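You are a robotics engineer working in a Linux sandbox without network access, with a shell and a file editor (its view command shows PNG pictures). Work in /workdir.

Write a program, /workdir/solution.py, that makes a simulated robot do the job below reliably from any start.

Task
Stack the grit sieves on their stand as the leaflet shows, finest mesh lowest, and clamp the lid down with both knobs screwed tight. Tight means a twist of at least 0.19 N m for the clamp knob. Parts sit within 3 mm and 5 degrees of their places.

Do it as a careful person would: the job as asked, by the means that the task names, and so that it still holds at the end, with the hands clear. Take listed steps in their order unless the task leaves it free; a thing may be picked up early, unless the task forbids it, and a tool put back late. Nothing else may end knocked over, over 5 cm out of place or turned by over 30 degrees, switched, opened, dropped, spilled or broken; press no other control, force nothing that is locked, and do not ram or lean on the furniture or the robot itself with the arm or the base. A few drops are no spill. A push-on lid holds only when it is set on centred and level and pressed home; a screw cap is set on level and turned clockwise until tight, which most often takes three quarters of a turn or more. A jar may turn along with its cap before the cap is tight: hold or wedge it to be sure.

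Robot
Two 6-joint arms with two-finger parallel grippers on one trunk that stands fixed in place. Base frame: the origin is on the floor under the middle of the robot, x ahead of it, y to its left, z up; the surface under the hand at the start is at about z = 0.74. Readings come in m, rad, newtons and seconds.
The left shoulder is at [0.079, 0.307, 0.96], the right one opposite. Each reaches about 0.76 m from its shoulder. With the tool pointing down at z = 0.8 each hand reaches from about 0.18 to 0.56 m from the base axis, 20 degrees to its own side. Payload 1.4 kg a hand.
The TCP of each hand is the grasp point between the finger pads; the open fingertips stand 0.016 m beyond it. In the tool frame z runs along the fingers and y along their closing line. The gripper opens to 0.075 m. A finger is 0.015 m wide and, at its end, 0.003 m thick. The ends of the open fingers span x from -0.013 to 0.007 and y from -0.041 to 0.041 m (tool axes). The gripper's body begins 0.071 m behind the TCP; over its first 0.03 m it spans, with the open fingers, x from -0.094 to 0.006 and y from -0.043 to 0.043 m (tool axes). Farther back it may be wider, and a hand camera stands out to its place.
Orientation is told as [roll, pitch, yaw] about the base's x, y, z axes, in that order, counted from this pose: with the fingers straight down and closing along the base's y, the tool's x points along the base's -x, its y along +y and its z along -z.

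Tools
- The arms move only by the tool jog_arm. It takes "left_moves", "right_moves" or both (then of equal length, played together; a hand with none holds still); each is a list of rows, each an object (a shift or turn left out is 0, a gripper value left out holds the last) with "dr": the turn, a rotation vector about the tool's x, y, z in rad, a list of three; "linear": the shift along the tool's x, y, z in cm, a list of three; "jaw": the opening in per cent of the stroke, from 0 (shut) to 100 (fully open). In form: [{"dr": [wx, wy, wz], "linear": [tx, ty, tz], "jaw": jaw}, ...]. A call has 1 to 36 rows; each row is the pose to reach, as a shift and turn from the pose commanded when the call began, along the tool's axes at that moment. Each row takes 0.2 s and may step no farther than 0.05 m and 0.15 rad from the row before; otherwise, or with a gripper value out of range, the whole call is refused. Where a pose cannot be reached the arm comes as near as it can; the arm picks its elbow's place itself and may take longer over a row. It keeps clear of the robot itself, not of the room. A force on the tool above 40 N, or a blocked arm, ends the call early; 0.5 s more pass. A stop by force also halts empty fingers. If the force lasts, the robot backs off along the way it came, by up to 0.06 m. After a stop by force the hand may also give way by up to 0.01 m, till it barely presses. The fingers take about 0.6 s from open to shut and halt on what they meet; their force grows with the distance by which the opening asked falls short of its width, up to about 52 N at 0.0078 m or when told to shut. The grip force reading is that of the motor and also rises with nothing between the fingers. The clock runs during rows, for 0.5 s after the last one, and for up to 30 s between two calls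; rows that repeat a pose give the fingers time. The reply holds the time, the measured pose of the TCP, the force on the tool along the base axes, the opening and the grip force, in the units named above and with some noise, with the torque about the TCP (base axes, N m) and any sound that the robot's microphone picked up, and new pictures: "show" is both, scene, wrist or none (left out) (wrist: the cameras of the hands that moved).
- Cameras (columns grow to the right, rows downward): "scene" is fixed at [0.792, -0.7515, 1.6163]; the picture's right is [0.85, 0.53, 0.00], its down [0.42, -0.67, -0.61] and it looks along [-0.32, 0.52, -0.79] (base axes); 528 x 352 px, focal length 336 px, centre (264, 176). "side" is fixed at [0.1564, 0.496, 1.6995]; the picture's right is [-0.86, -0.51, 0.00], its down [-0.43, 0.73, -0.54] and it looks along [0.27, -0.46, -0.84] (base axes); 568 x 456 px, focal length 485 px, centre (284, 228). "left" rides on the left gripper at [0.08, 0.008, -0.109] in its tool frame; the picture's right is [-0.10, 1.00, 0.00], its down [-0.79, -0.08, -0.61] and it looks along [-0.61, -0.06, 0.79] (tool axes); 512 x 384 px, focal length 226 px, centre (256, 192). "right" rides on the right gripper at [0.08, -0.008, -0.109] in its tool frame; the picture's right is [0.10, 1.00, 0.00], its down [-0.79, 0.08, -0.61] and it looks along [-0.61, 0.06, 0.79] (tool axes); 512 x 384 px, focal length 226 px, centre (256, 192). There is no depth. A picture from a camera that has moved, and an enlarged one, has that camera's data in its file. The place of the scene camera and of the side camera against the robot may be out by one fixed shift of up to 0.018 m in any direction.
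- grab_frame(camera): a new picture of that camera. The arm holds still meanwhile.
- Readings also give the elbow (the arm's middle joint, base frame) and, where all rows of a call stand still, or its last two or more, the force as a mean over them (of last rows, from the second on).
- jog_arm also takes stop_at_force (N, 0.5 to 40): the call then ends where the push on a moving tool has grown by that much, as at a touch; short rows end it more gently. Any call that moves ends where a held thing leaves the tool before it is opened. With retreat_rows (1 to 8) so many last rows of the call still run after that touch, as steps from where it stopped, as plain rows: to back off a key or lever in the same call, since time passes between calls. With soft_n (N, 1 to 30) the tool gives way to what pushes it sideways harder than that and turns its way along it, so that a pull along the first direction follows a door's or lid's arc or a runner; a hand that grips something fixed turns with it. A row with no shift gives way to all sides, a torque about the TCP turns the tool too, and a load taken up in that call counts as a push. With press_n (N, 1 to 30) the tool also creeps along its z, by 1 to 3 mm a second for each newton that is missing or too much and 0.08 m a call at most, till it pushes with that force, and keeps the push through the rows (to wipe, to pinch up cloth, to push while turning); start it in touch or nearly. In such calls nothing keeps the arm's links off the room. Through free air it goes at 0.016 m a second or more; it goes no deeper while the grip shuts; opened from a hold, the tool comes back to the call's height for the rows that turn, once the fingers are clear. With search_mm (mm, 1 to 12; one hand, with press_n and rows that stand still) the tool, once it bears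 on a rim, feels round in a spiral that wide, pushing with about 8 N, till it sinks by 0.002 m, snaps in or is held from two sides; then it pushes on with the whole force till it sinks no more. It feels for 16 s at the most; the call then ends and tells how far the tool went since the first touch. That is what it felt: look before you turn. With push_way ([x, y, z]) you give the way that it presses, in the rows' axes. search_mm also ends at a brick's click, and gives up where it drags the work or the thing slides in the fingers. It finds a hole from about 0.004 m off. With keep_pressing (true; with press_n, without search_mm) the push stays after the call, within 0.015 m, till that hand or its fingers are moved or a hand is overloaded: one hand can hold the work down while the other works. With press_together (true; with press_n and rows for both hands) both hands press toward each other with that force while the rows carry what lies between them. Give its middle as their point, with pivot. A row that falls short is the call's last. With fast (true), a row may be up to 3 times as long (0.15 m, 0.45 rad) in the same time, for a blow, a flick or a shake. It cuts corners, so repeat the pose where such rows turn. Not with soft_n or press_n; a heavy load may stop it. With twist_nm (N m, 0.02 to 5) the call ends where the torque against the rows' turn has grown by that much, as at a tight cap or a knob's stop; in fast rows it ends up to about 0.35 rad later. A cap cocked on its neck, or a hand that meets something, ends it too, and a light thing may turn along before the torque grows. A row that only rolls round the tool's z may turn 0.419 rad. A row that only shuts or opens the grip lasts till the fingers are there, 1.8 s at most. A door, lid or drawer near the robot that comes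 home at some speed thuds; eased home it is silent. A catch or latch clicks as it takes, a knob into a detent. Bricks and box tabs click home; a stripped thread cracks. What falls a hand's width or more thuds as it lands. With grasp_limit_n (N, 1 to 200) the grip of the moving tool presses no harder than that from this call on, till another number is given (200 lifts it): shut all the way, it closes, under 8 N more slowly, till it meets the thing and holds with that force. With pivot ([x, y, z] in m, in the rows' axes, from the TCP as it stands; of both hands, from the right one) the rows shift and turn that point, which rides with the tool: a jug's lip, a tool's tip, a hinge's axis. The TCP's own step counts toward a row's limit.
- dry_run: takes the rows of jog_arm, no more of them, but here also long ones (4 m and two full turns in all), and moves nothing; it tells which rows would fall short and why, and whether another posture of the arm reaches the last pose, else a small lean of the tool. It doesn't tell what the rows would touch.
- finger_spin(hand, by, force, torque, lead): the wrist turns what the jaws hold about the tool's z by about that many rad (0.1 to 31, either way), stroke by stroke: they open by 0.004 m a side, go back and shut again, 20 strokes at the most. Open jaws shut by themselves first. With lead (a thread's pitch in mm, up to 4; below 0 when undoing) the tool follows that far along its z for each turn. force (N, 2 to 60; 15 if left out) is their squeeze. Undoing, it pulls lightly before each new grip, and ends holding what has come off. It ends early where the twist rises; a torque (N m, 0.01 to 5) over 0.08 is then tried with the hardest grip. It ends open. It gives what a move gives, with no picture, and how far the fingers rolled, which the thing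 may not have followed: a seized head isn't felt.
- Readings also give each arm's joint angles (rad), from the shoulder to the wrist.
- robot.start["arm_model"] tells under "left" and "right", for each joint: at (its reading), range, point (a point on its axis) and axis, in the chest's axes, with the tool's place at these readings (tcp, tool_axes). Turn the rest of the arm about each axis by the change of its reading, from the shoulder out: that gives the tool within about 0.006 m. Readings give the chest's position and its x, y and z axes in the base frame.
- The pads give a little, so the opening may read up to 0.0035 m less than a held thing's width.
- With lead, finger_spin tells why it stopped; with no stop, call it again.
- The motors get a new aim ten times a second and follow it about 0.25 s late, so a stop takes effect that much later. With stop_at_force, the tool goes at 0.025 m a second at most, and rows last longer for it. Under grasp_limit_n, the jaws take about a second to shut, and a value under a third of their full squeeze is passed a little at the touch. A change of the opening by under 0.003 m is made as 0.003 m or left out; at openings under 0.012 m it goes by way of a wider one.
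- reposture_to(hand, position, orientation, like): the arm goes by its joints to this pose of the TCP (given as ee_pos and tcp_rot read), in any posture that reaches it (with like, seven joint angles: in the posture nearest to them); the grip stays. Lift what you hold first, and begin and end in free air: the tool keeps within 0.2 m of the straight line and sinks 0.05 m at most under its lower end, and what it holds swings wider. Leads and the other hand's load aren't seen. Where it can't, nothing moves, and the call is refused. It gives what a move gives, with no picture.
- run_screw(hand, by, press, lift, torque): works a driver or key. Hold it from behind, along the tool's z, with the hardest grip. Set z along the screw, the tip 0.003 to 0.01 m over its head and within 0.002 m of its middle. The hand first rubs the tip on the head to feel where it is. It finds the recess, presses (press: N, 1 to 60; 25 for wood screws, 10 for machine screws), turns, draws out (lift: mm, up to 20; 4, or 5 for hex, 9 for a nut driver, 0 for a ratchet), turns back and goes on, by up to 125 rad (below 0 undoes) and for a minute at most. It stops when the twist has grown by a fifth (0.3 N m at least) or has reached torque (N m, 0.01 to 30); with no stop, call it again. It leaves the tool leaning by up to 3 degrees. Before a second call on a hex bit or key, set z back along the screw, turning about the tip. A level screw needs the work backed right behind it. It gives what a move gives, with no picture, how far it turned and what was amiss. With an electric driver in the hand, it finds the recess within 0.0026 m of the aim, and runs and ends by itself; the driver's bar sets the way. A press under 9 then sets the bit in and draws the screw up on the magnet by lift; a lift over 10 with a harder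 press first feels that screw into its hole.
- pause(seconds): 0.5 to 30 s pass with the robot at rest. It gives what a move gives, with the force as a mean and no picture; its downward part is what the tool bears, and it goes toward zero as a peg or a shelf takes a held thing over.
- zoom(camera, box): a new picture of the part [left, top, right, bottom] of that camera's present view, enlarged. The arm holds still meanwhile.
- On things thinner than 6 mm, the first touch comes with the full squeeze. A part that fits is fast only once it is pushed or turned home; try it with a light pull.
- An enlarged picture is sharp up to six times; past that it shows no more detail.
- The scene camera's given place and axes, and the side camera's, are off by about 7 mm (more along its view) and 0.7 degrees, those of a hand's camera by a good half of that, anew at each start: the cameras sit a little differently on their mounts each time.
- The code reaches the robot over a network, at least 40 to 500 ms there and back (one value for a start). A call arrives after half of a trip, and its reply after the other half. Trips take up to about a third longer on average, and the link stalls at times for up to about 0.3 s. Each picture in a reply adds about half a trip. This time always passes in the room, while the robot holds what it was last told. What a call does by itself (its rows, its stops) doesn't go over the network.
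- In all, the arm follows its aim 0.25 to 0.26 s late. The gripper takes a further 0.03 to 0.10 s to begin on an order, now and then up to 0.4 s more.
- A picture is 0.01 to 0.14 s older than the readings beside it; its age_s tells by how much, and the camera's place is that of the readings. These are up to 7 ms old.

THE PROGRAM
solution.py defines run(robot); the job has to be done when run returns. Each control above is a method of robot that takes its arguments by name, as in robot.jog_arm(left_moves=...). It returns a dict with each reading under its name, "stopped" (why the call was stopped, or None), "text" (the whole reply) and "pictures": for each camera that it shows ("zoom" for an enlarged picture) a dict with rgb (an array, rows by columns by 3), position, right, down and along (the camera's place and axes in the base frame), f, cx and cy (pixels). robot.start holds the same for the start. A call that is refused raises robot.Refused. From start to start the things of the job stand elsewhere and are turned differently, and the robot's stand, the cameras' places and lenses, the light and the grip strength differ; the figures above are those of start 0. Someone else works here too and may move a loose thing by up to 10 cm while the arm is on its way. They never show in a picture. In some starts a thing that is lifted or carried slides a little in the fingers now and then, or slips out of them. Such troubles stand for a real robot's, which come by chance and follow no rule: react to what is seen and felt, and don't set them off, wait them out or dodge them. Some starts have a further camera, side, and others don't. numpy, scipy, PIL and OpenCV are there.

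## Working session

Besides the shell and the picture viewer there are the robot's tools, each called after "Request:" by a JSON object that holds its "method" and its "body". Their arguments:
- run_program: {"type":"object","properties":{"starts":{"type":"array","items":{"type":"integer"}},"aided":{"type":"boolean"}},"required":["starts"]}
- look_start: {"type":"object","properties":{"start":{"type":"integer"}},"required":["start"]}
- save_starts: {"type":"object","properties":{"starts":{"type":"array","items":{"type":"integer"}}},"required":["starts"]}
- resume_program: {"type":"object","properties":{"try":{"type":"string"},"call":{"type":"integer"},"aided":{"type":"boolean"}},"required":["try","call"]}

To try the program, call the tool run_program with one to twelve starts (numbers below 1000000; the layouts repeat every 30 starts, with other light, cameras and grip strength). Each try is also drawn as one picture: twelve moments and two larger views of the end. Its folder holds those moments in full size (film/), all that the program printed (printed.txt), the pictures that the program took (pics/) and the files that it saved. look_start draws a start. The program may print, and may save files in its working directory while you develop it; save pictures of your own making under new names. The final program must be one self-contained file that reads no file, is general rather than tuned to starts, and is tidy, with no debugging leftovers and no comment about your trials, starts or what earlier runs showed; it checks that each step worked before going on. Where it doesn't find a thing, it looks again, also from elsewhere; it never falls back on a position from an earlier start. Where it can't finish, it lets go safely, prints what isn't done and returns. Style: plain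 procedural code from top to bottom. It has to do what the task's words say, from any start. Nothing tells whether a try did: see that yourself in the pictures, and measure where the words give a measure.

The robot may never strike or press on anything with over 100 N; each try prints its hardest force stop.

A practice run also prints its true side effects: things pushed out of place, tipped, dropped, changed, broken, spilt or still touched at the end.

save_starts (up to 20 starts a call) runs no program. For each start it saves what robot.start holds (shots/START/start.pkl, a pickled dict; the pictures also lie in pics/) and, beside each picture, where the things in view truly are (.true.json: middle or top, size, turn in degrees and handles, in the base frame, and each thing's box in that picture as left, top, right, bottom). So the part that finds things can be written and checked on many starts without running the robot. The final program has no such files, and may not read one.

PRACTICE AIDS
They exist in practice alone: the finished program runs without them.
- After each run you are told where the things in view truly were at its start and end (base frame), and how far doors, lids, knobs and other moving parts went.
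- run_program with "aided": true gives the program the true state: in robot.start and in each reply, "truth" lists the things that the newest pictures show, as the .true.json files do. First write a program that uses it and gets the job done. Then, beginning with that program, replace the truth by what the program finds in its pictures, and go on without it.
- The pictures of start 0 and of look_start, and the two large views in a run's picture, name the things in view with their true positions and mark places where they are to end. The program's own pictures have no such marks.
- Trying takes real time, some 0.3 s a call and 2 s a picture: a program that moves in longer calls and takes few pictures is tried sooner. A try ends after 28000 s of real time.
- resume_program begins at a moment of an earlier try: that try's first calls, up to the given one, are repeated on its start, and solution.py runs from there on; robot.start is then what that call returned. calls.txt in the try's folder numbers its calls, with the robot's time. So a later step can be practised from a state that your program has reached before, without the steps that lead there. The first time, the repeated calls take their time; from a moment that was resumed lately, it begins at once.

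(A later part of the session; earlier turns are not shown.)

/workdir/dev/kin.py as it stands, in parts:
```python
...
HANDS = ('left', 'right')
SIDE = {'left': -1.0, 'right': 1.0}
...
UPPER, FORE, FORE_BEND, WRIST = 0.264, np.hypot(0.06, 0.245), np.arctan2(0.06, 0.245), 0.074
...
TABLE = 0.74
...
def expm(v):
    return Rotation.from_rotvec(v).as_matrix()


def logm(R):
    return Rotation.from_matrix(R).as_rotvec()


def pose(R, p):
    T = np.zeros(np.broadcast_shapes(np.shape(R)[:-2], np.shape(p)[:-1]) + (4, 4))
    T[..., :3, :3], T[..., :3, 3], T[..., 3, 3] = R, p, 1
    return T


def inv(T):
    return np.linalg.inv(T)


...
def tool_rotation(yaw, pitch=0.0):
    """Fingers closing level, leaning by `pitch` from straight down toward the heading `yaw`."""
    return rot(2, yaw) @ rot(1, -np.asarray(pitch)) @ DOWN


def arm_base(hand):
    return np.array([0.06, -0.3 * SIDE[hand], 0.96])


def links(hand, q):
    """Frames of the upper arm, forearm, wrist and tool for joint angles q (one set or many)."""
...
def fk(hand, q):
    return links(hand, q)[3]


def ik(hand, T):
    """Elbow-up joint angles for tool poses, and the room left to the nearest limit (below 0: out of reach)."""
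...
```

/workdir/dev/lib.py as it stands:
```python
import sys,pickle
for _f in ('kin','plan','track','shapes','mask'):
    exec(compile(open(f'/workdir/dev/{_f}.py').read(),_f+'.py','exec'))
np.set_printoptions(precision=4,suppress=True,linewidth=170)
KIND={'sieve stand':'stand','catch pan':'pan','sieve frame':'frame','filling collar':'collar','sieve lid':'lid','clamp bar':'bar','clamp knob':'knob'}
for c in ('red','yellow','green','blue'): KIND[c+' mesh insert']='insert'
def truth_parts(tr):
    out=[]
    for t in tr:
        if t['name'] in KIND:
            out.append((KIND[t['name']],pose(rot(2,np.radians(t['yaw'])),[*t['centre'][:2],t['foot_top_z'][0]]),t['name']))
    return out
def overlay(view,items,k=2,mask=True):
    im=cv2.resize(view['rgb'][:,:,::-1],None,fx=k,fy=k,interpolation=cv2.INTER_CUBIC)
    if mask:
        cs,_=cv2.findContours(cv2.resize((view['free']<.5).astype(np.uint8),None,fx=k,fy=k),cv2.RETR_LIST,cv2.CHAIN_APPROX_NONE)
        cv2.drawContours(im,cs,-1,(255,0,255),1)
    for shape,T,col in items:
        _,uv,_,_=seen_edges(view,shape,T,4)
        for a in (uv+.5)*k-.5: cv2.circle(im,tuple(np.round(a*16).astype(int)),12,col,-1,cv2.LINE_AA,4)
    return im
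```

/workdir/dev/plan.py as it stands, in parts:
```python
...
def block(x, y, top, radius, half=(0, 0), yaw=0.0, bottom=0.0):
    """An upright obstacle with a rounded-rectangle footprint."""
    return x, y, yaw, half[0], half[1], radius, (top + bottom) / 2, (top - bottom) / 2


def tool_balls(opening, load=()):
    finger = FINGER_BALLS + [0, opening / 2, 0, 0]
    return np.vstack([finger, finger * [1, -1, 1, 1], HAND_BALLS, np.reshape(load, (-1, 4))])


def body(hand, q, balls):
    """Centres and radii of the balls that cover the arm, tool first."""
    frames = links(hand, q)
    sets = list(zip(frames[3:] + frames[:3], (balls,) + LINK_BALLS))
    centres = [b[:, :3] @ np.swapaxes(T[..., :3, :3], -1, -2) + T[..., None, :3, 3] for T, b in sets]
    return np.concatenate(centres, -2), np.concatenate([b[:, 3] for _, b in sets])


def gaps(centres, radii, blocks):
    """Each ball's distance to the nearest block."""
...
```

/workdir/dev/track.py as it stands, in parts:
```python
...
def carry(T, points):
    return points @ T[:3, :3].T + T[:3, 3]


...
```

View /tmp/m.png

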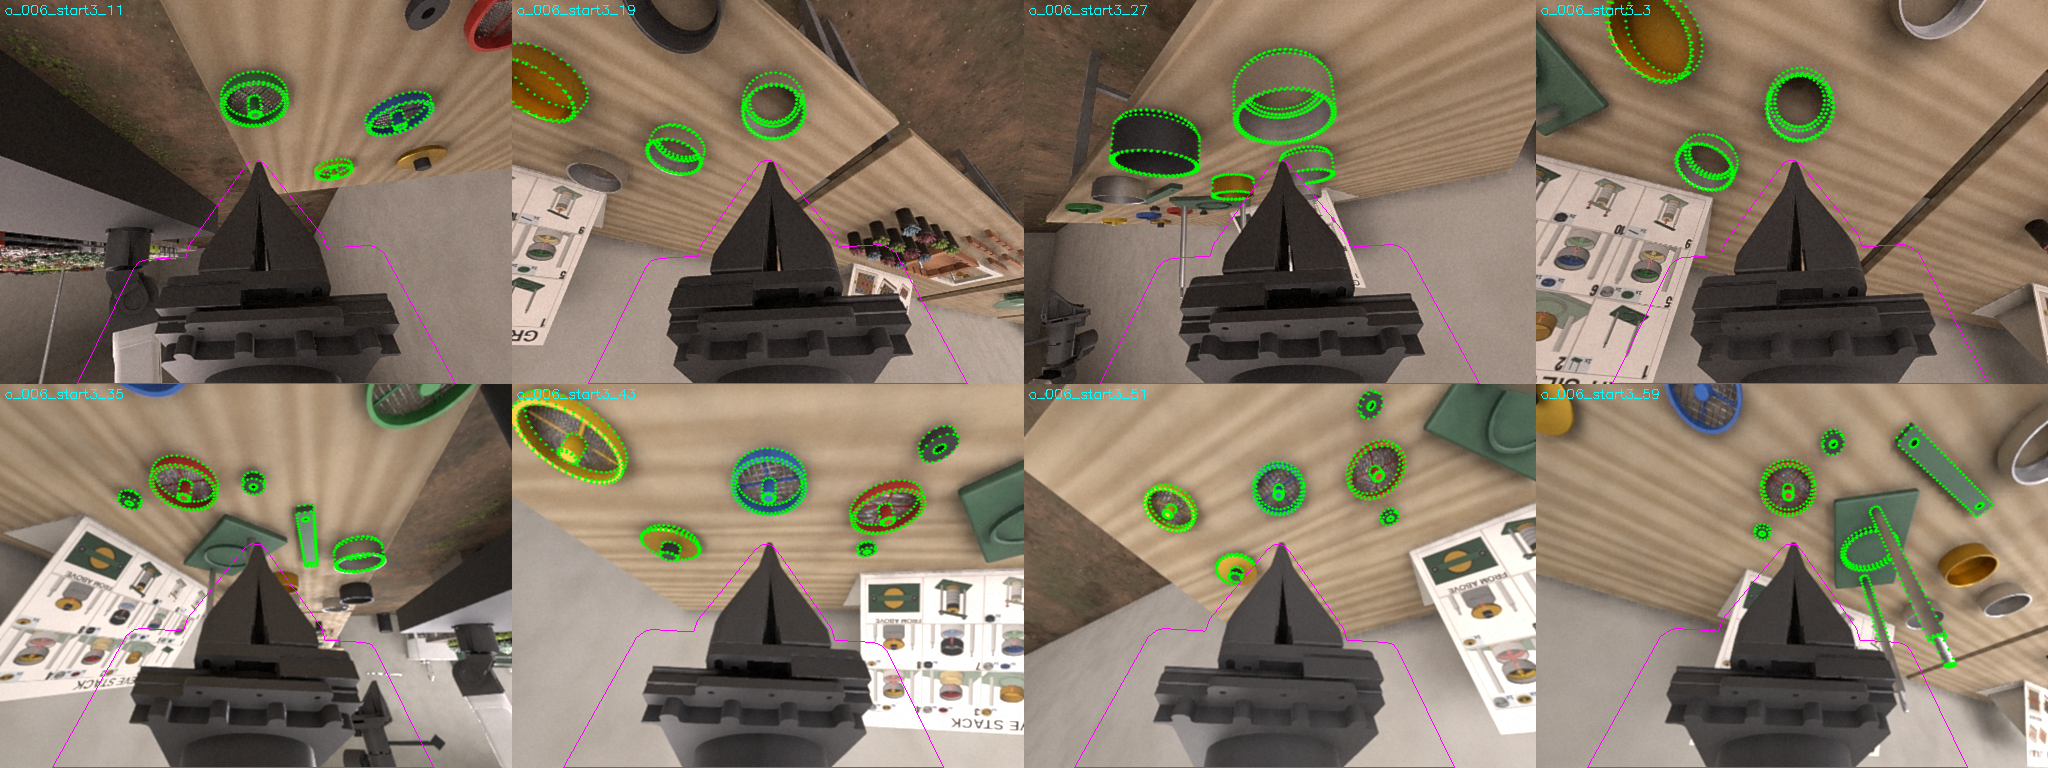

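```bash
cd /workdir/dev; cat > a2.py <<'EOF'
from lib import *
def resid(f,Tp):
    m=SHAPES[f['kind']]['middle'];Tm=f['T']
    dp=carry(Tp,m)-carry(Tm,m)
    if f['kind'] in('bar','stand'): dr=logm(Tp[:3,:3]@Tm[:3,:3].T)
    else: dr=np.cross(Tm[:3,2],Tp[:3,2])
    return f['W']@np.r_[dp,dr]
def prep(f):
    cov=np.linalg.inv(f['info']/1.5**2+np.diag([.02**-2]*3+[.3**-2]*3))+np.diag([.0004**2]*3+[.01**2]*3)
    f['W']=np.linalg.cholesky(np.linalg.inv(cov)).T
def axes(h,q):
    s=SIDE[h];U,F,W,T=links(h,q)
    R5=W[:3,:3];p5=W[:3,3]+WRIST*W[:3,2]
    return [(arm_base(h),s*np.array([0,0,1.])),(U[:3,3],U[:3,1]),(F[:3,3],F[:3,1]),(W[:3,3],W[:3,1]),(p5,s*W[:3,0]),(p5,s*T[:3,2])]
def torque(h,q):
    U,F,W,T=links(h,q)
    ms=[(1,carry(U,np.array([0,0,.13])),1.2),(2,carry(F,np.array([-.05,0,.14])),1.0),(3,carry(W,np.array([-.03,0,.05])),.4),(4,carry(T,np.array([-.044,0,-.15])),.4),(5,carry(T,np.array([-.035,0,-.085])),.7)]
    return np.array([sum(np.cross(c-p,[0,0,-9.81*m])@a for k,c,m in ms if k>=j) for j,(p,a) in enumerate(axes(h,q))])
if __name__=='__main__':
  for run in ('006_start0','006_start3','006_start5','006_start9'):
    parts,obs=pickle.load(open(f'/tmp/fits_{run}.pkl','rb'))
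    for o in obs:
        for f in o['fits']: prep(f)
        o['tau']=torque(o['hand'],o['q'])
    for h in HANDS:
        O=[o for o in obs if o['hand']==h and o['fits']]
        def cam(o,x):
            q=o['q']+x[:6]+x[6:12]*o['tau']+x[12:18]*np.tanh(o['tau']/.05)+x[30:36]*np.sign(o['q']-o['q_prev'])
            T=pose(expm(x[27:30]),np.zeros(3));T[:3,3]=x[24:27]+arm_base(h)-T[:3,:3]@arm_base(h)
            return T@fk(h,q)@inv(fk(h,o['q']))@o['C']@pose(expm(x[21:24]),x[18:21])
        for name,sd in (('cam',[0]*18+[.005]*3+[.01]*3+[0]*12),('off',[.03]*6+[0]*12+[.005]*3+[.01]*3+[0]*12),('off+sag',[.03]*6+[0,.005,.005,.02,.02,.02]+[0]*6+[.005]*3+[.01]*3+[0]*12),
            ('off+sag+lash',[.03]*6+[0,.005,.005,.02,.02,.02]+[0,.01,.01,.01,.01,.01]+[.005]*3+[.01]*3+[0]*12),
            ('all',[.03]*6+[0,.005,.005,.02,.02,.02]+[0,.01,.01,.01,.01,.01]+[.005]*3+[.01]*3+[.003]*3+[.01]*3+[.01]*6)):
            sd=np.array(sd,float);on=sd>0
            def full(y):
                x=np.zeros(36);x[on]=y*sd[on];return x
            def R(y):
                x=full(y);r=[]
                for o in O:
                    Ci=inv(cam(o,x));r+=[resid(f,Ci@parts[f['j']][1]) for f in o['fits']]
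                return np.r_[np.concatenate(r),y]
            s=least_squares(R,np.zeros(on.sum()),loss='soft_l1',max_nfev=12)
            x=full(s.x)
            e=[]
            for o in O:
                C=cam(o,x)
                for f in o['fits']:
                    m=SHAPES[f['kind']]['middle'];d=carry(inv(C)@parts[f['j']][1],m)-carry(f['T'],m);ray=carry(f['T'],m);ray/=np.linalg.norm(ray)
                    e.append((np.linalg.norm(d-ray*(d@ray)),d@ray))
            e=np.array(e)*1000
            print(run,h,name,'cost %.0f n %d'%(s.cost,len(e)),'lat med %.2f p90 %.2f'%tuple(np.percentile(e[:,0],[50,90])),'depth med %.2f mad %.2f'%(np.median(e[:,1]),np.median(abs(e[:,1]))))
            if name in('all','off'): print('    off',np.degrees(x[:6]).round(2),'sag',(x[6:12]*1000).round(1),'lash',np.degrees(x[12:18]).round(2),'\n    cam',(x[18:21]*1000).round(1),np.degrees(x[21:24]).round(2),'base',(x[24:27]*1000).round(1),np.degrees(x[27:30]).round(2),'dir',np.degrees(x[30:]).round(2))
EOF
time python3 a2.py
```

```text
006_start0 left cam cost 673 n 115 lat med 2.08 p90 4.50 depth med -1.09 mad 1.84
006_start0 left off cost 517 n 115 lat med 1.69 p90 3.01 depth med -0.65 mad 1.71
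    off [-0.24  0.46 -0.43  0.5  -0.28 -1.43] sag [0. 0. 0. 0. 0. 0.] lash [0. 0. 0. 0. 0. 0.] 
    cam [1.  2.  1.4] [-0.1  -0.1   0.22] base [0. 0. 0.] [0. 0. 0.] dir [0. 0. 0. 0. 0. 0.]
006_start0 left off+sag cost 488 n 115 lat med 1.54 p90 3.10 depth med -0.78 mad 1.68
006_start0 left off+sag+lash cost 479 n 115 lat med 1.48 p90 3.20 depth med -0.78 mad 1.79
006_start0 left all cost 232 n 115 lat med 0.57 p90 1.29 depth med -1.47 mad 1.79
    off [-0.16 -0.13 -0.06  0.19 -0.32 -1.65] sag [0.  0.7 1.1 2.9 3.3 0.1] lash [ 0.   -0.01 -0.01  0.12  0.09  0.01] 
    cam [1.  2.5 2.8] [-0.    0.06  0.11] base [ 1.6 -1.1 -2.1] [-0.01 -0.58  0.02] dir [-0.1  -0.02  0.   -0.02 -0.01 -0.04]
006_start0 right cam cost 4683 n 148 lat med 8.90 p90 23.03 depth med -4.12 mad 4.22
006_start0 right off cost 931 n 148 lat med 2.14 p90 4.14 depth med -3.33 mad 3.56
    off [-0.81  0.67 -0.64  1.06 -2.68 -1.16] sag [0. 0. 0. 0. 0. 0.] lash [0. 0. 0. 0. 0. 0.] 
    cam [-1.4  2.5 -8.7] [ 0.37 -0.28  0.07] base [0. 0. 0.] [0. 0. 0.] dir [0. 0. 0. 0. 0. 0.]
006_start0 right off+sag cost 876 n 148 lat med 1.92 p90 3.90 depth med -3.69 mad 3.69
006_start0 right off+sag+lash cost 855 n 148 lat med 1.84 p90 3.90 depth med -3.46 mad 3.64
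006_start0 right all cost 505 n 148 lat med 0.71 p90 1.54 depth med -5.37 mad 5.37
    off [-0.76  0.33 -0.25  1.01 -2.7  -1.03] sag [0.  0.4 0.4 8.2 5.  0. ] lash [ 0.    0.04 -0.03  0.11  0.19  0.  ] 
    cam [-1.1 -0.9 -6.8] [ 0.15 -0.02 -0.12] base [ 4.1 -1.8  0.3] [-0.1  -0.49 -0.08] dir [-0.14 -0.03 -0.02 -0.   -0.03 -0.02]
006_start3 left cam cost 1032 n 124 lat med 2.39 p90 5.78 depth med -1.27 mad 2.20
006_start3 left off cost 788 n 124 lat med 1.78 p90 4.03 depth med -1.61 mad 2.70
    off [-0.52  0.79 -0.32  0.08 -0.68 -0.63] sag [0. 0. 0. 0. 0. 0.] lash [0. 0. 0. 0. 0. 0.] 
    cam [-5.1  4.7 -4.4] [-0.33  0.29  0.22] base [0. 0. 0.] [0. 0. 0.] dir [0. 0. 0. 0. 0. 0.]
006_start3 left off+sag cost 721 n 124 lat med 1.65 p90 3.48 depth med -1.68 mad 2.42
006_start3 left off+sag+lash cost 708 n 124 lat med 1.59 p90 3.69 depth med -1.78 mad 2.47
006_start3 left all cost 354 n 124 lat med 0.70 p90 1.44 depth med -2.82 mad 3.07
    off [-0.2   0.36  0.08 -0.37 -0.38 -0.29] sag [0.  0.6 0.7 3.6 4.5 0.1] lash [0.   0.04 0.01 0.14 0.02 0.03] 
    cam [-2.3  3.  -1.7] [-0.18 -0.07  0.05] base [-0.8 -1.  -2.2] [ 0.15 -1.11  0.02] dir [-0.07 -0.01  0.   -0.02 -0.03 -0.03]
006_start3 right cam cost 1913 n 138 lat med 3.79 p90 11.09 depth med -4.83 mad 5.18
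006_start3 right off cost 962 n 138 lat med 2.37 p90 4.30 depth med -4.56 mad 4.78
    off [-0.99  1.17 -1.39  1.65 -1.36 -0.23] sag [0. 0. 0. 0. 0. 0.] lash [0. 0. 0. 0. 0. 0.] 
    cam [-1.2  2.9 -8. ] [-0.64  0.41 -0.1 ] base [0. 0. 0.] [0. 0. 0.] dir [0. 0. 0. 0. 0. 0.]
006_start3 right off+sag cost 914 n 138 lat med 2.16 p90 4.19 depth med -4.48 mad 4.91
006_start3 right off+sag+lash cost 824 n 138 lat med 1.90 p90 3.76 depth med -4.69 mad 5.19
006_start3 right all cost 438 n 138 lat med 0.70 p90 1.60 depth med -6.23 mad 6.47
    off [-0.33  0.17 -0.61  1.28 -1.27 -0.08] sag [0.  0.5 2.  1.9 1.7 0.1] lash [ 0.    0.02 -0.06  0.2   0.14  0.03] 
    cam [-2.   5.2 -6.9] [-0.62  0.1   0.05] base [ 4.4 -1.5 -5.9] [ 0.28 -0.74 -0.03] dir [-0.06 -0.01  0.01  0.01  0.01  0.01]
006_start5 left cam cost 3492 n 116 lat med 9.56 p90 18.30 depth med -1.91 mad 3.09
006_start5 left off cost 1410 n 116 lat med 2.86 p90 13.96 depth med 0.03 mad 2.05
    off [-0.01  0.88 -1.23  2.13 -1.46  1.48] sag [0. 0. 0. 0. 0. 0.] lash [0. 0. 0. 0. 0. 0.] 
    cam [ 1.   0.  16.5] [ 0.55  0.17 -0.22] base [0. 0. 0.] [0. 0. 0.] dir [0. 0. 0. 0. 0. 0.]
006_start5 left off+sag cost 1297 n 116 lat med 2.24 p90 13.76 depth med -0.54 mad 2.36
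006_start5 left off+sag+lash cost 1276 n 116 lat med 2.19 p90 13.65 depth med -0.36 mad 2.27
006_start5 left all cost 296 n 116 lat med 0.69 p90 1.14 depth med -1.82 mad 2.29
    off [-0.41  0.43  0.31  1.58 -1.26  1.04] sag [ 0.   0.5  0.   5.   0.9 -0.2] lash [ 0.    0.05  0.04  0.23  0.17 -0.06] 
    cam [ 0.4  1.7 14.9] [ 0.3  -0.01 -0.15] base [ 8.1  0.6 -2.9] [ 0.18 -0.92  0.05] dir [-0.08 -0.04 -0.02 -0.04  0.04  0.04]
006_start5 right cam cost 1817 n 116 lat med 4.46 p90 11.09 depth med -2.63 mad 2.86
006_start5 right off cost 648 n 116 lat med 1.55 p90 3.97 depth med -3.45 mad 3.57
    off [-0.94  0.29  0.05  0.01 -2.24  0.09] sag [0. 0. 0. 0. 0. 0.] lash [0. 0. 0. 0. 0. 0.] 
    cam [-2.1 -4.2 -9.8] [ 0.17 -0.08 -0.04] base [0. 0. 0.] [0. 0. 0.] dir [0. 0. 0. 0. 0. 0.]
006_start5 right off+sag cost 621 n 116 lat med 1.50 p90 3.89 depth med -3.53 mad 3.62
006_start5 right off+sag+lash cost 613 n 116 lat med 1.44 p90 3.93 depth med -3.53 mad 3.57
006_start5 right all cost 322 n 116 lat med 0.70 p90 1.37 depth med -4.20 mad 4.28
    off [-0.73  0.02  0.33 -0.25 -2.47  0.16] sag [ 0.   0.8  0.2 -1.3 -5.6 -0. ] lash [ 0.    0.    0.04  0.2   0.03 -0.01] 
    cam [-2.3 -4.6 -9.4] [0.25 0.12 0.26] base [ 1.1 -0.9 -2.2] [-0.36 -0.89 -0.08] dir [-0.12 -0.01 -0.   -0.01 -0.03 -0.03]
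006_start9 left cam cost 1092 n 105 lat med 3.41 p90 6.27 depth med -0.55 mad 1.38
006_start9 left off cost 387 n 105 lat med 1.37 p90 2.35 depth med -1.34 mad 1.78
    off [-0.05 -0.47  1.   -1.57  0.09  0.47] sag [0. 0. 0. 0. 0. 0.] lash [0. 0. 0. 0. 0. 0.] 
    cam [-2.8  1.9 -4.2] [-0.41 -0.14 -0.17] base [0. 0. 0.] [0. 0. 0.] dir [0. 0. 0. 0. 0. 0.]
006_start9 left off+sag cost 288 n 105 lat med 1.01 p90 1.84 depth med -1.49 mad 2.03
006_start9 left off+sag+lash cost 278 n 105 lat med 1.01 p90 1.71 depth med -1.55 mad 1.95
006_start9 left all cost 170 n 105 lat med 0.60 p90 1.21 depth med -1.19 mad 1.25
    off [ 0.03  0.38  0.06 -1.94  0.05  0.63] sag [0.  0.6 1.6 0.2 4.1 0. ] lash [0.   0.04 0.01 0.21 0.14 0.01] 
    cam [-2.7  2.1 -1.5] [-0.07 -0.13 -0.1 ] base [-5.8 -0.1 -0.3] [-0.02 -1.09 -0.  ] dir [-0.1  -0.04 -0.03 -0.03 -0.02 -0.01]
006_start9 right cam cost 3160 n 142 lat med 7.14 p90 18.60 depth med -4.04 mad 4.66
006_start9 right off cost 1047 n 142 lat med 2.24 p90 4.62 depth med -4.86 mad 5.03
    off [-1.27  0.31  0.34 -0.65 -2.51  2.65] sag [0. 0. 0. 0. 0. 0.] lash [0. 0. 0. 0. 0. 0.] 
    cam [ 2.3  0.6 -2.3] [-0.17 -0.27 -0.03] base [0. 0. 0.] [0. 0. 0.] dir [0. 0. 0. 0. 0. 0.]
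006_start9 right off+sag cost 893 n 142 lat med 1.94 p90 3.68 depth med -4.52 mad 4.92
006_start9 right off+sag+lash cost 842 n 142 lat med 1.77 p90 3.75 depth med -4.70 mad 5.16
006_start9 right all cost 454 n 142 lat med 0.74 p90 1.71 depth med -4.56 mad 4.97
    off [-0.85 -0.13  0.27 -0.76 -2.61  2.99] sag [ 0.   0.7 -0.   6.5 13.1 -0.4] lash [ 0.   -0.01  0.03  0.14  0.03 -0.11] 
    cam [ 2.9 -0.6  2.2] [ 0.08 -0.1   0.06] base [-2.6 -4.5 -1.6] [-0.2  -0.81 -0.09] dir [-0.06 -0.02 -0.01 -0.01 -0.02  0.  ]
real	1m14.191s
user	1m39.405s
sys	0m0.269s
```

```bash
cd /workdir/dev; cat > truth.py <<'EOF'
import json,glob
def layout(n):
    seen={}
    for f in sorted(glob.glob(f'/workdir/shots/{n}/pics/*.true.json')):
        d=json.load(open(f))
        d=d if isinstance(d,list) else d.get('things',d)
        for t in d: seen[(t['name'],tuple(t['centre']))]=t
    return list(seen.values())
if __name__=='__main__':
    for n in range(20):
        L=layout(n)
        print(n,len([t for t in L if any(k in t['name'] for k in('sieve','insert','clamp','catch pan','collar'))]),[t['name'][0] for t in L if 'insert' in t['name']],[(t['centre'][:2],t['yaw']) for t in L if t['name']=='sieve stand'],[(t['centre'],t['size'],t['yaw']) for t in L if 'leaflet' in t['name']])
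EOF
python3 truth.py
```

```text
0 15 ['r', 'y', 'g', 'b'] [([0.46, -0.093], -88.0)] []
1 15 ['r', 'y', 'g', 'b'] [([0.504, -0.221], 9.0)] []
2 15 ['r', 'y', 'g', 'b'] [([0.496, -0.2], -90.0)] []
3 15 ['r', 'y', 'g', 'b'] [([0.535, 0.049], -139.0)] []
4 15 ['r', 'y', 'g', 'b'] [([0.471, -0.285], -180.0)] []
5 15 ['r', 'y', 'g', 'b'] [([0.406, 0.14], 4.0)] []
6 15 ['r', 'y', 'g', 'b'] [([0.477, 0.054], -85.0)] [([0.707, -0.022, 0.873], [0.42, 0.193, 0.265], -102.0)]
7 15 ['r', 'y', 'g', 'b'] [([0.459, 0.057], -92.0)] [([0.726, 0.027, 0.873], [0.42, 0.193, 0.265], -89.0)]
8 15 ['r', 'y', 'g', 'b'] [([0.486, 0.125], -115.0)] [([0.699, 0.096, 0.873], [0.42, 0.193, 0.265], -90.0)]
9 15 ['r', 'y', 'g', 'b'] [([0.468, 0.135], -88.0)] []
10 15 ['r', 'y', 'g', 'b'] [([0.488, 0.143], 145.0)] [([0.743, 0.153, 0.873], [0.42, 0.193, 0.265], -91.0)]
11 15 ['r', 'y', 'g', 'b'] [([0.488, 0.104], -87.0)] []
12 15 ['r', 'y', 'g', 'b'] [([0.513, 0.11], 58.0)] []
13 15 ['r', 'y', 'g', 'b'] [([0.496, 0.1], -90.0)] []
14 15 ['r', 'y', 'g', 'b'] [([0.5, -0.171], -160.0)] []
15 15 ['r', 'y', 'g', 'b'] [([0.579, 0.002], -87.0)] []
16 15 ['r', 'y', 'g', 'b'] [([0.496, 0.1], -90.0)] []
17 15 ['r', 'y', 'g', 'b'] [([0.487, 0.142], -102.0)] []
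18 15 ['r', 'y', 'g', 'b'] [([0.557, 0.003], -95.0)] []
19 15 ['r', 'y', 'g', 'b'] [([0.459, -0.263], -8.0)] []
```

```bash
cd /workdir/dev; cat > f1.py <<'EOF'
from lib import *
from truth import layout
PAD=np.array([-0.003,0,0.009])
TIP={'pan':.021,'frame':.023,'collar':.031,'insert':.012,'lid':.016,'knob':.004,'bar':.003}
HEI={'pan':.034,'frame':.036,'collar':.044,'insert':.024,'lid':.030,'knob':.015,'bar':.012}
OPEN={'pan':.022,'frame':.022,'collar':.022,'insert':.03,'lid':.04,'knob':.038,'bar':.036}
def grip_pose(kind,p,yaw,pitch,side):
    R=tool_rotation(yaw,pitch)
    pt=p+[0,0,TIP[kind]+.007*np.cos(pitch)+.008*np.sin(pitch)]
    if kind in('pan','frame','collar'): pt=pt+side*.0406*R[...,1]
    if kind=='bar': pt=pt+side*np.stack([np.cos(yaw),np.sin(yaw),0*yaw],-1)
    return pose(R,pt-R@PAD)
def blocks_of(parts,skip):
    B=[block(0.03,0,0.9,0,(0.12,0.44),bottom=0.83)]
    for j,(k,P,_) in enumerate(parts):
        if j in skip: continue
        x,y,z=P[:3,3];a=np.arctan2(P[1,0],P[0,0])
        if k=='stand':
            B+=[block(x,y,z+.018,0,(.1,.06),a)]+[block(x+s*np.cos(a),y+s*np.sin(a),z+.221,.0075) for s in(-POST,POST)]+[block(x+s*np.cos(a),y+s*np.sin(a),z+.246,.004) for s in(-POST,POST)]
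        elif k=='bar': B+=[block(x,y,z+.012,0,(.095,.012),a)]
        else: B+=[block(x,y,z+HEI[k],.013 if k=='knob' else .042)]
    return B
def ok(h,kind,p,yaw,pitch,side,B,up):
    good=np.ones(len(yaw),bool)
    for dz in (0,up):
        T=grip_pose(kind,p+[0,0,dz],yaw,pitch,side)
        q,m=ik(h,T)
        c,r=body(h,q,tool_balls(OPEN[kind]))
        g=gaps(c,r,B); low=(c[...,2]-r-TABLE)[:,34:].min(1)
        good&=(m>0.03)&(g.min(1)>0.005)&(low>0.006)
    return good
YAW=np.radians(np.arange(-180,180,5.))
for n in range(20):
    parts=truth_parts(layout(n))
    S=[P for k,P,_ in parts if k=='stand'][0];a=np.arctan2(S[1,0],S[0,0])
    sj=[j for j,p in enumerate(parts) if p[0]=='stand'][0]
    BS=blocks_of([parts[sj]],())
    line=f'{n:2d} ({S[0,3]:.2f},{S[1,3]:.2f},{np.degrees(a):.0f})'
    for kind,z,up,dx in (('pan',.016,.04,0),('collar',.154,.03,0),('lid',.19,.03,0),('bar',.22,.04,0),('knob',.232,.025,-POST),('knob',.232,.025,POST)):
        p=carry(S,np.array([dx,0,z]))
        line+=f' | {kind}'
        B=BS if kind!='knob' else blocks_of([parts[sj]],())[:4]+[block(*carry(S,np.array([-dx,0,0]))[:2],.74+.26,.013)]
        for h in HANDS:
            res=[]
            for pitch in range(0,90,5):
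                yaw=YAW if kind!='bar' else np.array([a,a+np.pi])
                c=max(ok(h,kind,p,yaw,np.radians(pitch),s,B,up).sum() for s in ((-1,1) if kind in('pan','collar') else (0,-.025,-.045) if kind=='bar' else (0,)))
                if c: res.append((pitch,c))
            if res:
                line+=f' {h[0].upper()}{res[0][0]}-{res[-1][0]}'
                if kind=='knob': line+='(%d)'%(5*max([c for p_,c in res if p_<=45],default=0))
    print(line)
    miss=[]
    for j,(kind,P,name) in enumerate(parts):
        if kind=='stand': continue
        a2=np.arctan2(P[1,0],P[0,0]);B=blocks_of(parts,[j]);s=''
        for h in HANDS:
            res=[pitch for pitch in range(0,90,5) if any(ok(h,kind,P[:3,3],YAW if kind!='bar' else np.array([a2,a2+np.pi]),np.radians(pitch),s,B,.04).any() for s in ((-1,1) if kind in('pan','collar','frame') else (0,-.025,-.045) if kind=='bar' else (0,)))]
            if res: s+=f'{h[0].upper()}{res[0]}-{res[-1]}'
        miss.append((name[0] if kind=='insert' else kind[:3])+':'+(s or 'NONE(%.2f,%.2f)'%tuple(P[:2,3])))
    print('      ',' '.join(miss))
EOF
time python3 f1.py
```

```text
 0 (0.46,-0.09,-88) | pan L0-60 R0-60 | collar L30-85 R0-85 | lid L35-85 R15-85 | bar L40-85 R30-80 | knob L25-85(125) R25-85(120) | knob L50-85(0) R15-85(150)
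       pan:L0-55R0-55 fra:L35-55R30-50 r:R0-50 fra:L0-55 y:R0-50 fra:L0-55 g:L45-50R0-50 fra:L0-55R30-55 b:R0-50 col:L0-55 lid:R30-50 bar:L0-45R0-45 kno:L35-45R0-45 kno:R0-45
 1 (0.50,-0.22,9) | pan L50-60 R0-60 | collar L55-85 R0-85 | lid L60-85 R15-85 | bar R10-85 | knob L55-85(0) R10-85(155) | knob L75-85(0) R30-85(90)
       pan:L0-55R0-55 fra:L25-55R0-55 r:R0-50 fra:L0-55R0-55 y:R0-50 fra:L0-55R40-55 g:L20-50R0-50 fra:L0-55R0-55 b:R0-50 col:L0-55R25-55 lid:R0-50 bar:R0-35 kno:R0-45 kno:R0-45
 2 (0.50,-0.20,-90) | pan L45-60 R0-60 | collar L50-85 R0-85 | lid L55-85 R15-85 | bar L65-85 | knob L45-85(25) R20-85(130) | knob L75-85(0) R15-85(150)
       pan:L0-55R0-55 fra:L0-55R0-55 r:R0-50 fra:L0-55R0-55 y:R0-50 fra:L35-55 g:R0-50 fra:L0-55R0-55 b:R30-50 col:L0-55R35-55 lid:R35-50 bar:NONE(0.65,-0.22) kno:R0-45 kno:R0-45
 3 (0.54,0.05,-139) | pan L15-60 R25-60 | collar L25-85 R35-85 | lid L30-85 R40-85 | bar R35-85 | knob L40-85(80) R60-85(0) | knob L30-85(125) R30-85(125)
       pan:L0-55R40-55 fra:L0-55 r:L35-50R0-50 fra:L0-55 y:R0-50 fra:L0-55 g:L0-50R0-50 fra:L0-55R0-55 b:L50-50R0-50 col:L0-55R45-55 lid:R0-50 bar:L5-45R0-45 kno:R20-45 kno:L20-45R0-45
 4 (0.47,-0.28,-180) | pan L55-60 R0-60 | collar L65-85 R0-85 | lid L70-85 R0-85 | bar R10-85 | knob L85-85(0) R25-85(120) | knob L60-85(0) R0-85(180)
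       pan:L0-55R0-55 fra:L35-55R0-55 r:R0-50 fra:L25-55R30-55 y:R0-50 fra:L0-55 g:R20-50 fra:L0-55R0-55 b:R0-50 col:L0-55R25-55 lid:R40-50 bar:L15-45R0-45 kno:R35-45 kno:R0-45
 5 (0.41,0.14,4) | pan L0-60 R0-60 | collar L0-85 R30-85 | lid L0-85 R35-85 | bar L5-85 R45-85 | knob L0-85(210) R30-85(125) | knob L15-85(135) R50-85(0)
       pan:L0-55R25-55 fra:L0-55 r:L30-50R0-50 fra:L0-55 y:L0-50R0-50 fra:L0-55 g:L20-50R35-50 fra:L0-55 b:L0-50R0-50 col:L0-55 lid:R0-50 bar:L0-35R0-45 kno:R0-45 kno:R0-45
 6 (0.48,0.05,-85) | pan L0-60 R0-60 | collar L0-85 R25-85 | lid L20-85 R30-85 | bar L30-85 R50-85 | knob L15-85(150) R45-85(50) | knob L30-85(90) R25-85(130)
       pan:L0-55R0-55 fra:L0-55R40-55 r:L25-50R0-50 fra:L0-55R35-55 y:L50-50R0-50 fra:L0-55 g:L20-50R0-50 fra:L0-55 b:L45-50R0-50 col:L0-55 lid:L0-50R0-50 bar:L0-35R0-45 kno:R20-45 kno:L30-45R0-45
 7 (0.46,0.06,-92) | pan L0-60 R0-60 | collar L0-85 R25-85 | lid L15-85 R30-85 | bar L30-85 R35-85 | knob L15-85(150) R45-85(55) | knob L30-85(105) R25-85(135)
       pan:L0-55R0-55 fra:L0-55 r:L0-50R0-50 fra:L0-55 y:L35-50R0-50 fra:L0-55 g:L0-50R0-50 fra:L0-55 b:R0-50 col:L0-55 lid:R0-50 bar:R0-45 kno:L45-45R0-45 kno:R0-45
 8 (0.49,0.12,-115) | pan L0-60 R30-60 | collar L0-85 R40-85 | lid L15-85 R45-85 | bar R40-85 | knob L20-85(135) R60-85(0) | knob L20-85(140) R30-85(110)
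       pan:L0-55R55-55 fra:L0-55 r:L0-50R0-50 fra:L0-55 y:L25-50R0-50 fra:L0-55 g:L0-50R0-50 fra:L0-55R55-55 b:R0-50 col:L0-55 lid:L35-50R0-50 bar:L0-45R0-40 kno:R0-45 kno:L45-45R0-45
 9 (0.47,0.14,-88) | pan L0-60 R25-60 | collar L0-85 R40-85 | lid L10-85 R40-85 | bar L30-70 R50-85 | knob L15-85(150) R55-85(0) | knob L20-85(125) R35-85(100)
       pan:L0-55R25-55 fra:L0-55R0-55 r:L30-45R40-50 fra:L0-55 y:L30-50R0-50 fra:L25-55 g:L0-50R0-50 fra:L0-55 b:R0-50 col:L0-55 lid:R0-50 bar:R0-45 kno:L0-45R0-45 kno:R15-45
10 (0.49,0.14,145) | pan L0-60 R35-60 | collar L0-85 R40-85 | lid L15-85 R45-85 | bar L15-85 | knob L30-85(85) R50-85(0) | knob L10-85(160) R45-85(20)
       pan:L0-55R0-55 fra:L0-55 r:L0-50R0-50 fra:L0-55 y:L0-50R0-50 fra:L0-55R50-55 g:L25-50R0-50 fra:L0-55 b:L30-50R0-50 col:L0-55 lid:R0-50 bar:L0-20R0-45 kno:L0-45R0-45 kno:L0-45R0-45
11 (0.49,0.10,-87) | pan L0-60 R25-60 | collar L0-85 R35-85 | lid L15-85 R40-85 | bar L35-85 R55-85 | knob L15-85(145) R55-85(0) | knob L30-85(105) R35-85(100)
       pan:L0-55R0-55 fra:L0-55 r:L50-50R25-50 fra:L0-55 y:L30-45R50-50 fra:L0-55 g:L0-50R0-50 fra:L0-55R35-55 b:R0-50 col:L0-55 lid:R0-50 bar:L0-35R0-45 kno:R0-45 kno:L0-45R0-45
12 (0.51,0.11,58) | pan L10-60 R30-60 | collar L15-85 R40-85 | lid L20-85 R45-85 | bar R40-85 | knob L25-85(135) R35-85(105) | knob L30-85(120) R65-85(0)
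       pan:L0-55R55-55 fra:L0-55 r:L0-50R0-50 fra:L0-55 y:L40-50R0-50 fra:L25-55 g:L0-50R0-50 fra:L0-55 b:L50-50R0-50 col:L0-55 lid:R50-50 bar:L0-45R20-35 kno:L35-45R0-45 kno:L0-45R0-45
13 (0.50,0.10,-90) | pan L0-60 R25-60 | collar L0-85 R35-85 | lid L20-85 R40-85 | bar L40-80 R55-85 | knob L20-85(145) R55-85(0) | knob L30-85(105) R35-85(105)
       pan:L0-55R30-55 fra:L0-55R50-55 r:L0-50R0-50 fra:L25-55R55-55 y:R0-50 fra:L0-55 g:L25-50R0-50 fra:L0-55 b:L40-50R0-50 col:L40-55 lid:R30-50 bar:L0-45R0-45 kno:L40-45R0-45 kno:R0-45
14 (0.50,-0.17,-160) | pan L40-60 R0-60 | collar L50-85 R0-85 | lid L50-85 R15-85 | bar R15-85 | knob L60-85(0) R35-85(85) | knob L50-85(0) R10-85(155)
       pan:L0-55R0-55 fra:L0-55R0-55 r:R0-50 fra:L0-55R40-55 y:R0-50 fra:L0-55 g:R0-50 fra:L0-55R0-55 b:R0-50 col:L0-55R25-55 lid:R35-50 bar:L10-45R0-45 kno:R0-45 kno:R0-45
15 (0.58,0.00,-87) | pan L25-60 R25-60 | collar L40-85 R40-85 | lid L40-85 R40-85 | bar L70-85 R80-85 | knob L35-85(90) R55-85(0) | knob L55-85(0) R40-85(80)
       pan:L0-55R30-55 fra:L0-55R45-55 r:L50-50R0-50 fra:L0-55 y:R0-50 fra:L0-55 g:L30-50R0-50 fra:L0-55R0-55 b:R0-50 col:L0-55 lid:R0-50 bar:L0-45R0-45 kno:R0-45 kno:L20-45R0-45
16 (0.50,0.10,-90) | pan L0-60 R25-60 | collar L0-85 R35-85 | lid L20-85 R40-85 | bar L40-80 R55-85 | knob L20-85(145) R55-85(0) | knob L30-85(105) R35-85(105)
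       pan:L0-55R35-55 fra:L0-55 r:L35-50R0-50 fra:L0-55 y:L0-50R0-50 fra:L25-55 g:L0-50R0-50 fra:L0-55 b:R0-50 col:L0-55 lid:R0-50 bar:NONE(0.60,0.14) kno:L30-45R0-45 kno:L30-45R0-45
17 (0.49,0.14,-102) | pan L0-60 R30-60 | collar L0-85 R40-85 | lid L15-85 R45-85 | bar R45-85 | knob L15-85(145) R60-85(0) | knob L20-85(130) R35-85(100)
       pan:L0-55R25-55 fra:L0-55R55-55 r:L35-50R0-50 fra:L0-55 y:L0-50R0-50 fra:L30-55 g:L35-50R0-50 fra:L0-55 b:L0-50R0-50 col:L0-55 lid:R15-50 bar:L0-35R0-45 kno:R0-45 kno:L0-45R0-45
18 (0.56,0.00,-95) | pan L25-60 R25-60 | collar L35-85 R35-85 | lid L40-85 R40-85 | bar L80-85 R60-85 | knob L35-85(100) R50-85(0) | knob L50-85(0) R35-85(105)
       pan:L0-55R0-55 fra:L0-55R40-55 r:R0-50 fra:L0-55 y:L35-50R0-50 fra:L25-55 g:L15-50R0-50 fra:L0-55R35-55 b:R0-50 col:L0-55 lid:R0-50 bar:L0-45R0-45 kno:R0-45 kno:R0-45
19 (0.46,-0.26,-8) | pan L50-60 R0-60 | collar L60-85 R0-85 | lid L60-85 R0-85 | bar L80-85 R5-85 | knob L55-85(0) R0-85(195) | knob L80-85(0) R20-85(125)
       pan:L0-55R0-55 fra:L30-55R0-55 r:R0-50 fra:L0-55R30-55 y:R0-50 fra:L0-55 g:L50-50R0-50 fra:L0-55R0-55 b:R0-50 col:L0-55R40-55 lid:R0-50 bar:L5-45R0-40 kno:R0-45 kno:R0-45
real	0m26.072s
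user	0m25.981s
sys	0m0.070s
```

```bash
cd /workdir/dev; cat > f2.py <<'EOF'
exec(open('f1.py').read().split('for n in range(20)')[0])
for n in range(20):
    parts=truth_parts(layout(n))
    S=[P for k,P,_ in parts if k=='stand'][0];a=np.arctan2(S[1,0],S[0,0])
    sj=[j for j,p in enumerate(parts) if p[0]=='stand'][0]
    bj=[j for j,p in enumerate(parts) if p[0]=='bar'][0];P=parts[bj][1];a2=np.arctan2(P[1,0],P[0,0])
    BS=blocks_of([parts[sj]],())[:4]
    print(f'{n:2d} stand ({S[0,3]:.2f},{S[1,3]:.2f},{np.degrees(a):.0f}) bar ({P[0,3]:.2f},{P[1,3]:.2f},{np.degrees(a2):.0f})')
    for what,p,aa,B,up in (('place',carry(S,np.array([0,0,.22])),a,BS,.031),('pick',P[:3,3],a2,blocks_of(parts,[bj]),.03)):
        line='     '+what
        for h in HANDS:
            for s in (.06,0,-.04,-.06,-.085):
                res=[pitch for pitch in range(0,90,5) if ok(h,'bar',p,np.array([aa,aa+np.pi]),np.radians(pitch),s,B,up).any()]
                if res: line+=f' {h[0].upper()}{s*1000:.0f}:{res[0]}-{res[-1]}'
        print(line)
EOF
time python3 f2.py
```

```text
 0 stand (0.46,-0.09,-88) bar (0.31,-0.13,83)
     place L0:45-80 L-40:40-85 L-60:35-85 L-85:35-85 R60:30-45 R0:30-80 R-40:30-80 R-60:30-75 R-85:35-55
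     pick L60:20-45 L0:5-45 L-40:0-45 L-60:0-45 L-85:0-45 R60:0-45 R0:0-40 R-40:0-45 R-60:0-45 R-85:0-45
 1 stand (0.50,-0.22,9) bar (0.26,-0.38,78)
     place R60:25-45 R0:15-80 R-40:10-85 R-60:10-85 R-85:5-85
     pick L-85:40-40 R60:0-45 R0:0-35 R-40:0-35 R-60:0-30 R-85:0-25
 2 stand (0.50,-0.20,-90) bar (0.65,-0.22,100)
     place L0:70-80 L-40:65-85 L-60:60-85 L-85:60-85 R60:40-45
     pick
 3 stand (0.54,0.05,-139) bar (0.39,0.05,-90)
     place L0:70-80 R0:40-80 R-40:35-85 R-60:30-85 R-85:25-85
     pick L60:0-45 L0:20-45 L-40:10-45 L-60:0-45 L-85:0-45 R60:10-45 R0:0-30 R-40:15-45 R-60:0-45 R-85:0-45
 4 stand (0.47,-0.28,-180) bar (0.30,-0.24,-71)
     place R60:20-45 R0:10-80 R-40:5-85 R-60:5-85 R-85:5-85
     pick L60:40-45 L0:25-45 L-40:15-45 L-60:10-45 L-85:5-45 R60:0-45 R0:0-45 R-40:0-35 R-60:0-30 R-85:0-25
 5 stand (0.41,0.14,4) bar (0.24,0.11,88)
     place L60:15-45 L0:10-80 L-40:5-85 L-60:5-85 L-85:0-85 R0:50-80 R-40:45-85 R-60:40-85 R-85:35-85
     pick L60:0-45 L0:0-25 L-40:0-35 L-60:0-35 L-85:20-35 R60:5-45 R0:0-45 R-40:0-45 R-60:0-45 R-85:0-45
 6 stand (0.48,0.05,-85) bar (0.35,0.07,-81)
     place L60:40-45 L0:30-80 L-40:25-85 L-60:25-85 L-85:25-85 R0:50-80 R-40:45-85 R-60:45-85 R-85:45-85
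     pick L60:0-45 L0:0-35 L-40:0-30 L-60:0-30 L-85:0-30 R60:10-45 R0:0-45 R-40:0-40 R-60:0-35 R-85:0-35
 7 stand (0.46,0.06,-92) bar (0.48,-0.12,-156)
     place L60:35-45 L0:30-80 L-40:30-85 L-60:30-85 L-85:30-75 R0:40-80 R-40:35-85 R-60:30-85 R-85:30-85
     pick R60:10-45 R0:0-45 R-40:0-45 R-60:0-45 R-85:0-45
 8 stand (0.49,0.12,-115) bar (0.30,0.14,-86)
     place R0:45-80 R-40:40-85 R-60:35-85 R-85:30-85
     pick L60:0-45 L0:0-45 L-40:0-45 L-60:0-35 L-85:0-35 R60:20-45 R0:5-40 R-40:0-35 R-60:0-35 R-85:0-40
 9 stand (0.47,0.14,-88) bar (0.55,-0.10,-154)
     place L60:30-45 L0:25-80 L-40:30-75 L-60:30-65 R0:55-80 R-40:50-85 R-60:50-85 R-85:45-85
     pick R60:25-45 R0:10-45 R-40:0-40 R-60:0-35 R-85:0-35
10 stand (0.49,0.14,145) bar (0.34,0.15,-90)
     place L60:30-45 L0:15-80 L-40:10-85 L-60:10-85 L-85:5-85
     pick L60:0-40 L0:0-20 L-85:20-35 R0:20-40 R-40:5-45 R-60:0-45 R-85:0-45
11 stand (0.49,0.10,-87) bar (0.39,0.10,-90)
     place L60:35-45 L0:35-80 L-40:30-85 L-60:35-80 L-85:35-70 R0:60-80 R-40:55-85 R-60:50-85 R-85:50-85
     pick L60:0-45 L0:0-35 L-40:0-20 R0:10-45 R-40:0-45 R-60:0-45 R-85:0-45
12 stand (0.51,0.11,58) bar (0.31,0.23,101)
     place R0:50-80 R-40:40-85 R-60:35-85 R-85:30-85
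     pick L60:0-45 L0:0-45 L-40:0-45 L-60:0-45 L-85:0-45 R60:40-45 R0:30-35 R-40:20-35 R-60:15-35 R-85:10-40
13 stand (0.50,0.10,-90) bar (0.34,0.02,62)
     place L60:40-45 L0:40-80 L-40:40-80 L-60:45-70 R0:55-80 R-40:50-85 R-60:50-85 R-85:45-85
     pick L60:0-45 L0:0-45 L-40:0-40 L-60:0-40 L-85:0-35 R60:0-45 R0:0-40 R-40:0-40 R-60:0-45 R-85:0-45
14 stand (0.50,-0.17,-160) bar (0.35,-0.15,-88)
     place R60:30-45 R0:15-80 R-40:10-85 R-60:10-85 R-85:5-85
     pick L60:25-45 L0:25-45 L-40:10-35 L-60:5-35 L-85:0-30 R60:0-40 R0:0-20 R-40:0-45 R-60:0-45 R-85:25-45
15 stand (0.58,0.00,-87) bar (0.34,-0.01,-113)
     place L0:70-80 L-40:70-85 L-60:70-85 L-85:70-85 R0:80-80 R-40:80-85 R-60:85-85
     pick L60:0-45 L0:0-45 L-40:0-35 L-60:0-35 L-85:0-35 R60:0-45 R0:0-45 R-40:0-45 R-60:0-45 R-85:0-45
16 stand (0.50,0.10,-90) bar (0.60,0.14,88)
     place L60:40-45 L0:40-80 L-40:40-80 L-60:45-70 R0:55-80 R-40:50-85 R-60:50-85 R-85:45-85
     pick
17 stand (0.49,0.14,-102) bar (0.29,0.11,-79)
     place R0:55-80 R-40:45-85 R-60:45-85 R-85:40-85
     pick L60:0-45 L0:0-35 L-40:0-35 L-60:0-35 L-85:0-40 R60:10-45 R0:0-45 R-40:0-45 R-60:0-45 R-85:0-45
18 stand (0.56,0.00,-95) bar (0.37,-0.03,-38)
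     place L0:75-80 L-40:80-85 L-60:85-85 R0:60-80 R-40:55-85 R-60:55-85 R-85:55-85
     pick L60:10-45 L0:0-45 L-40:0-45 L-60:0-45 L-85:0-45 R60:0-45 R0:0-45 R-40:0-45 R-60:0-45 R-85:0-45
19 stand (0.46,-0.26,-8) bar (0.27,-0.21,-65)
     place L-40:80-85 L-60:75-85 L-85:75-85 R60:20-45 R0:10-80 R-40:5-85 R-60:5-85 R-85:0-85
     pick L60:30-45 L0:15-45 L-40:5-45 L-60:0-45 L-85:0-45 R60:0-45 R0:0-40 R-40:0-30 R-60:0-25 R-85:0-20
real	0m5.505s
user	0m5.289s
sys	0m0.144s
```

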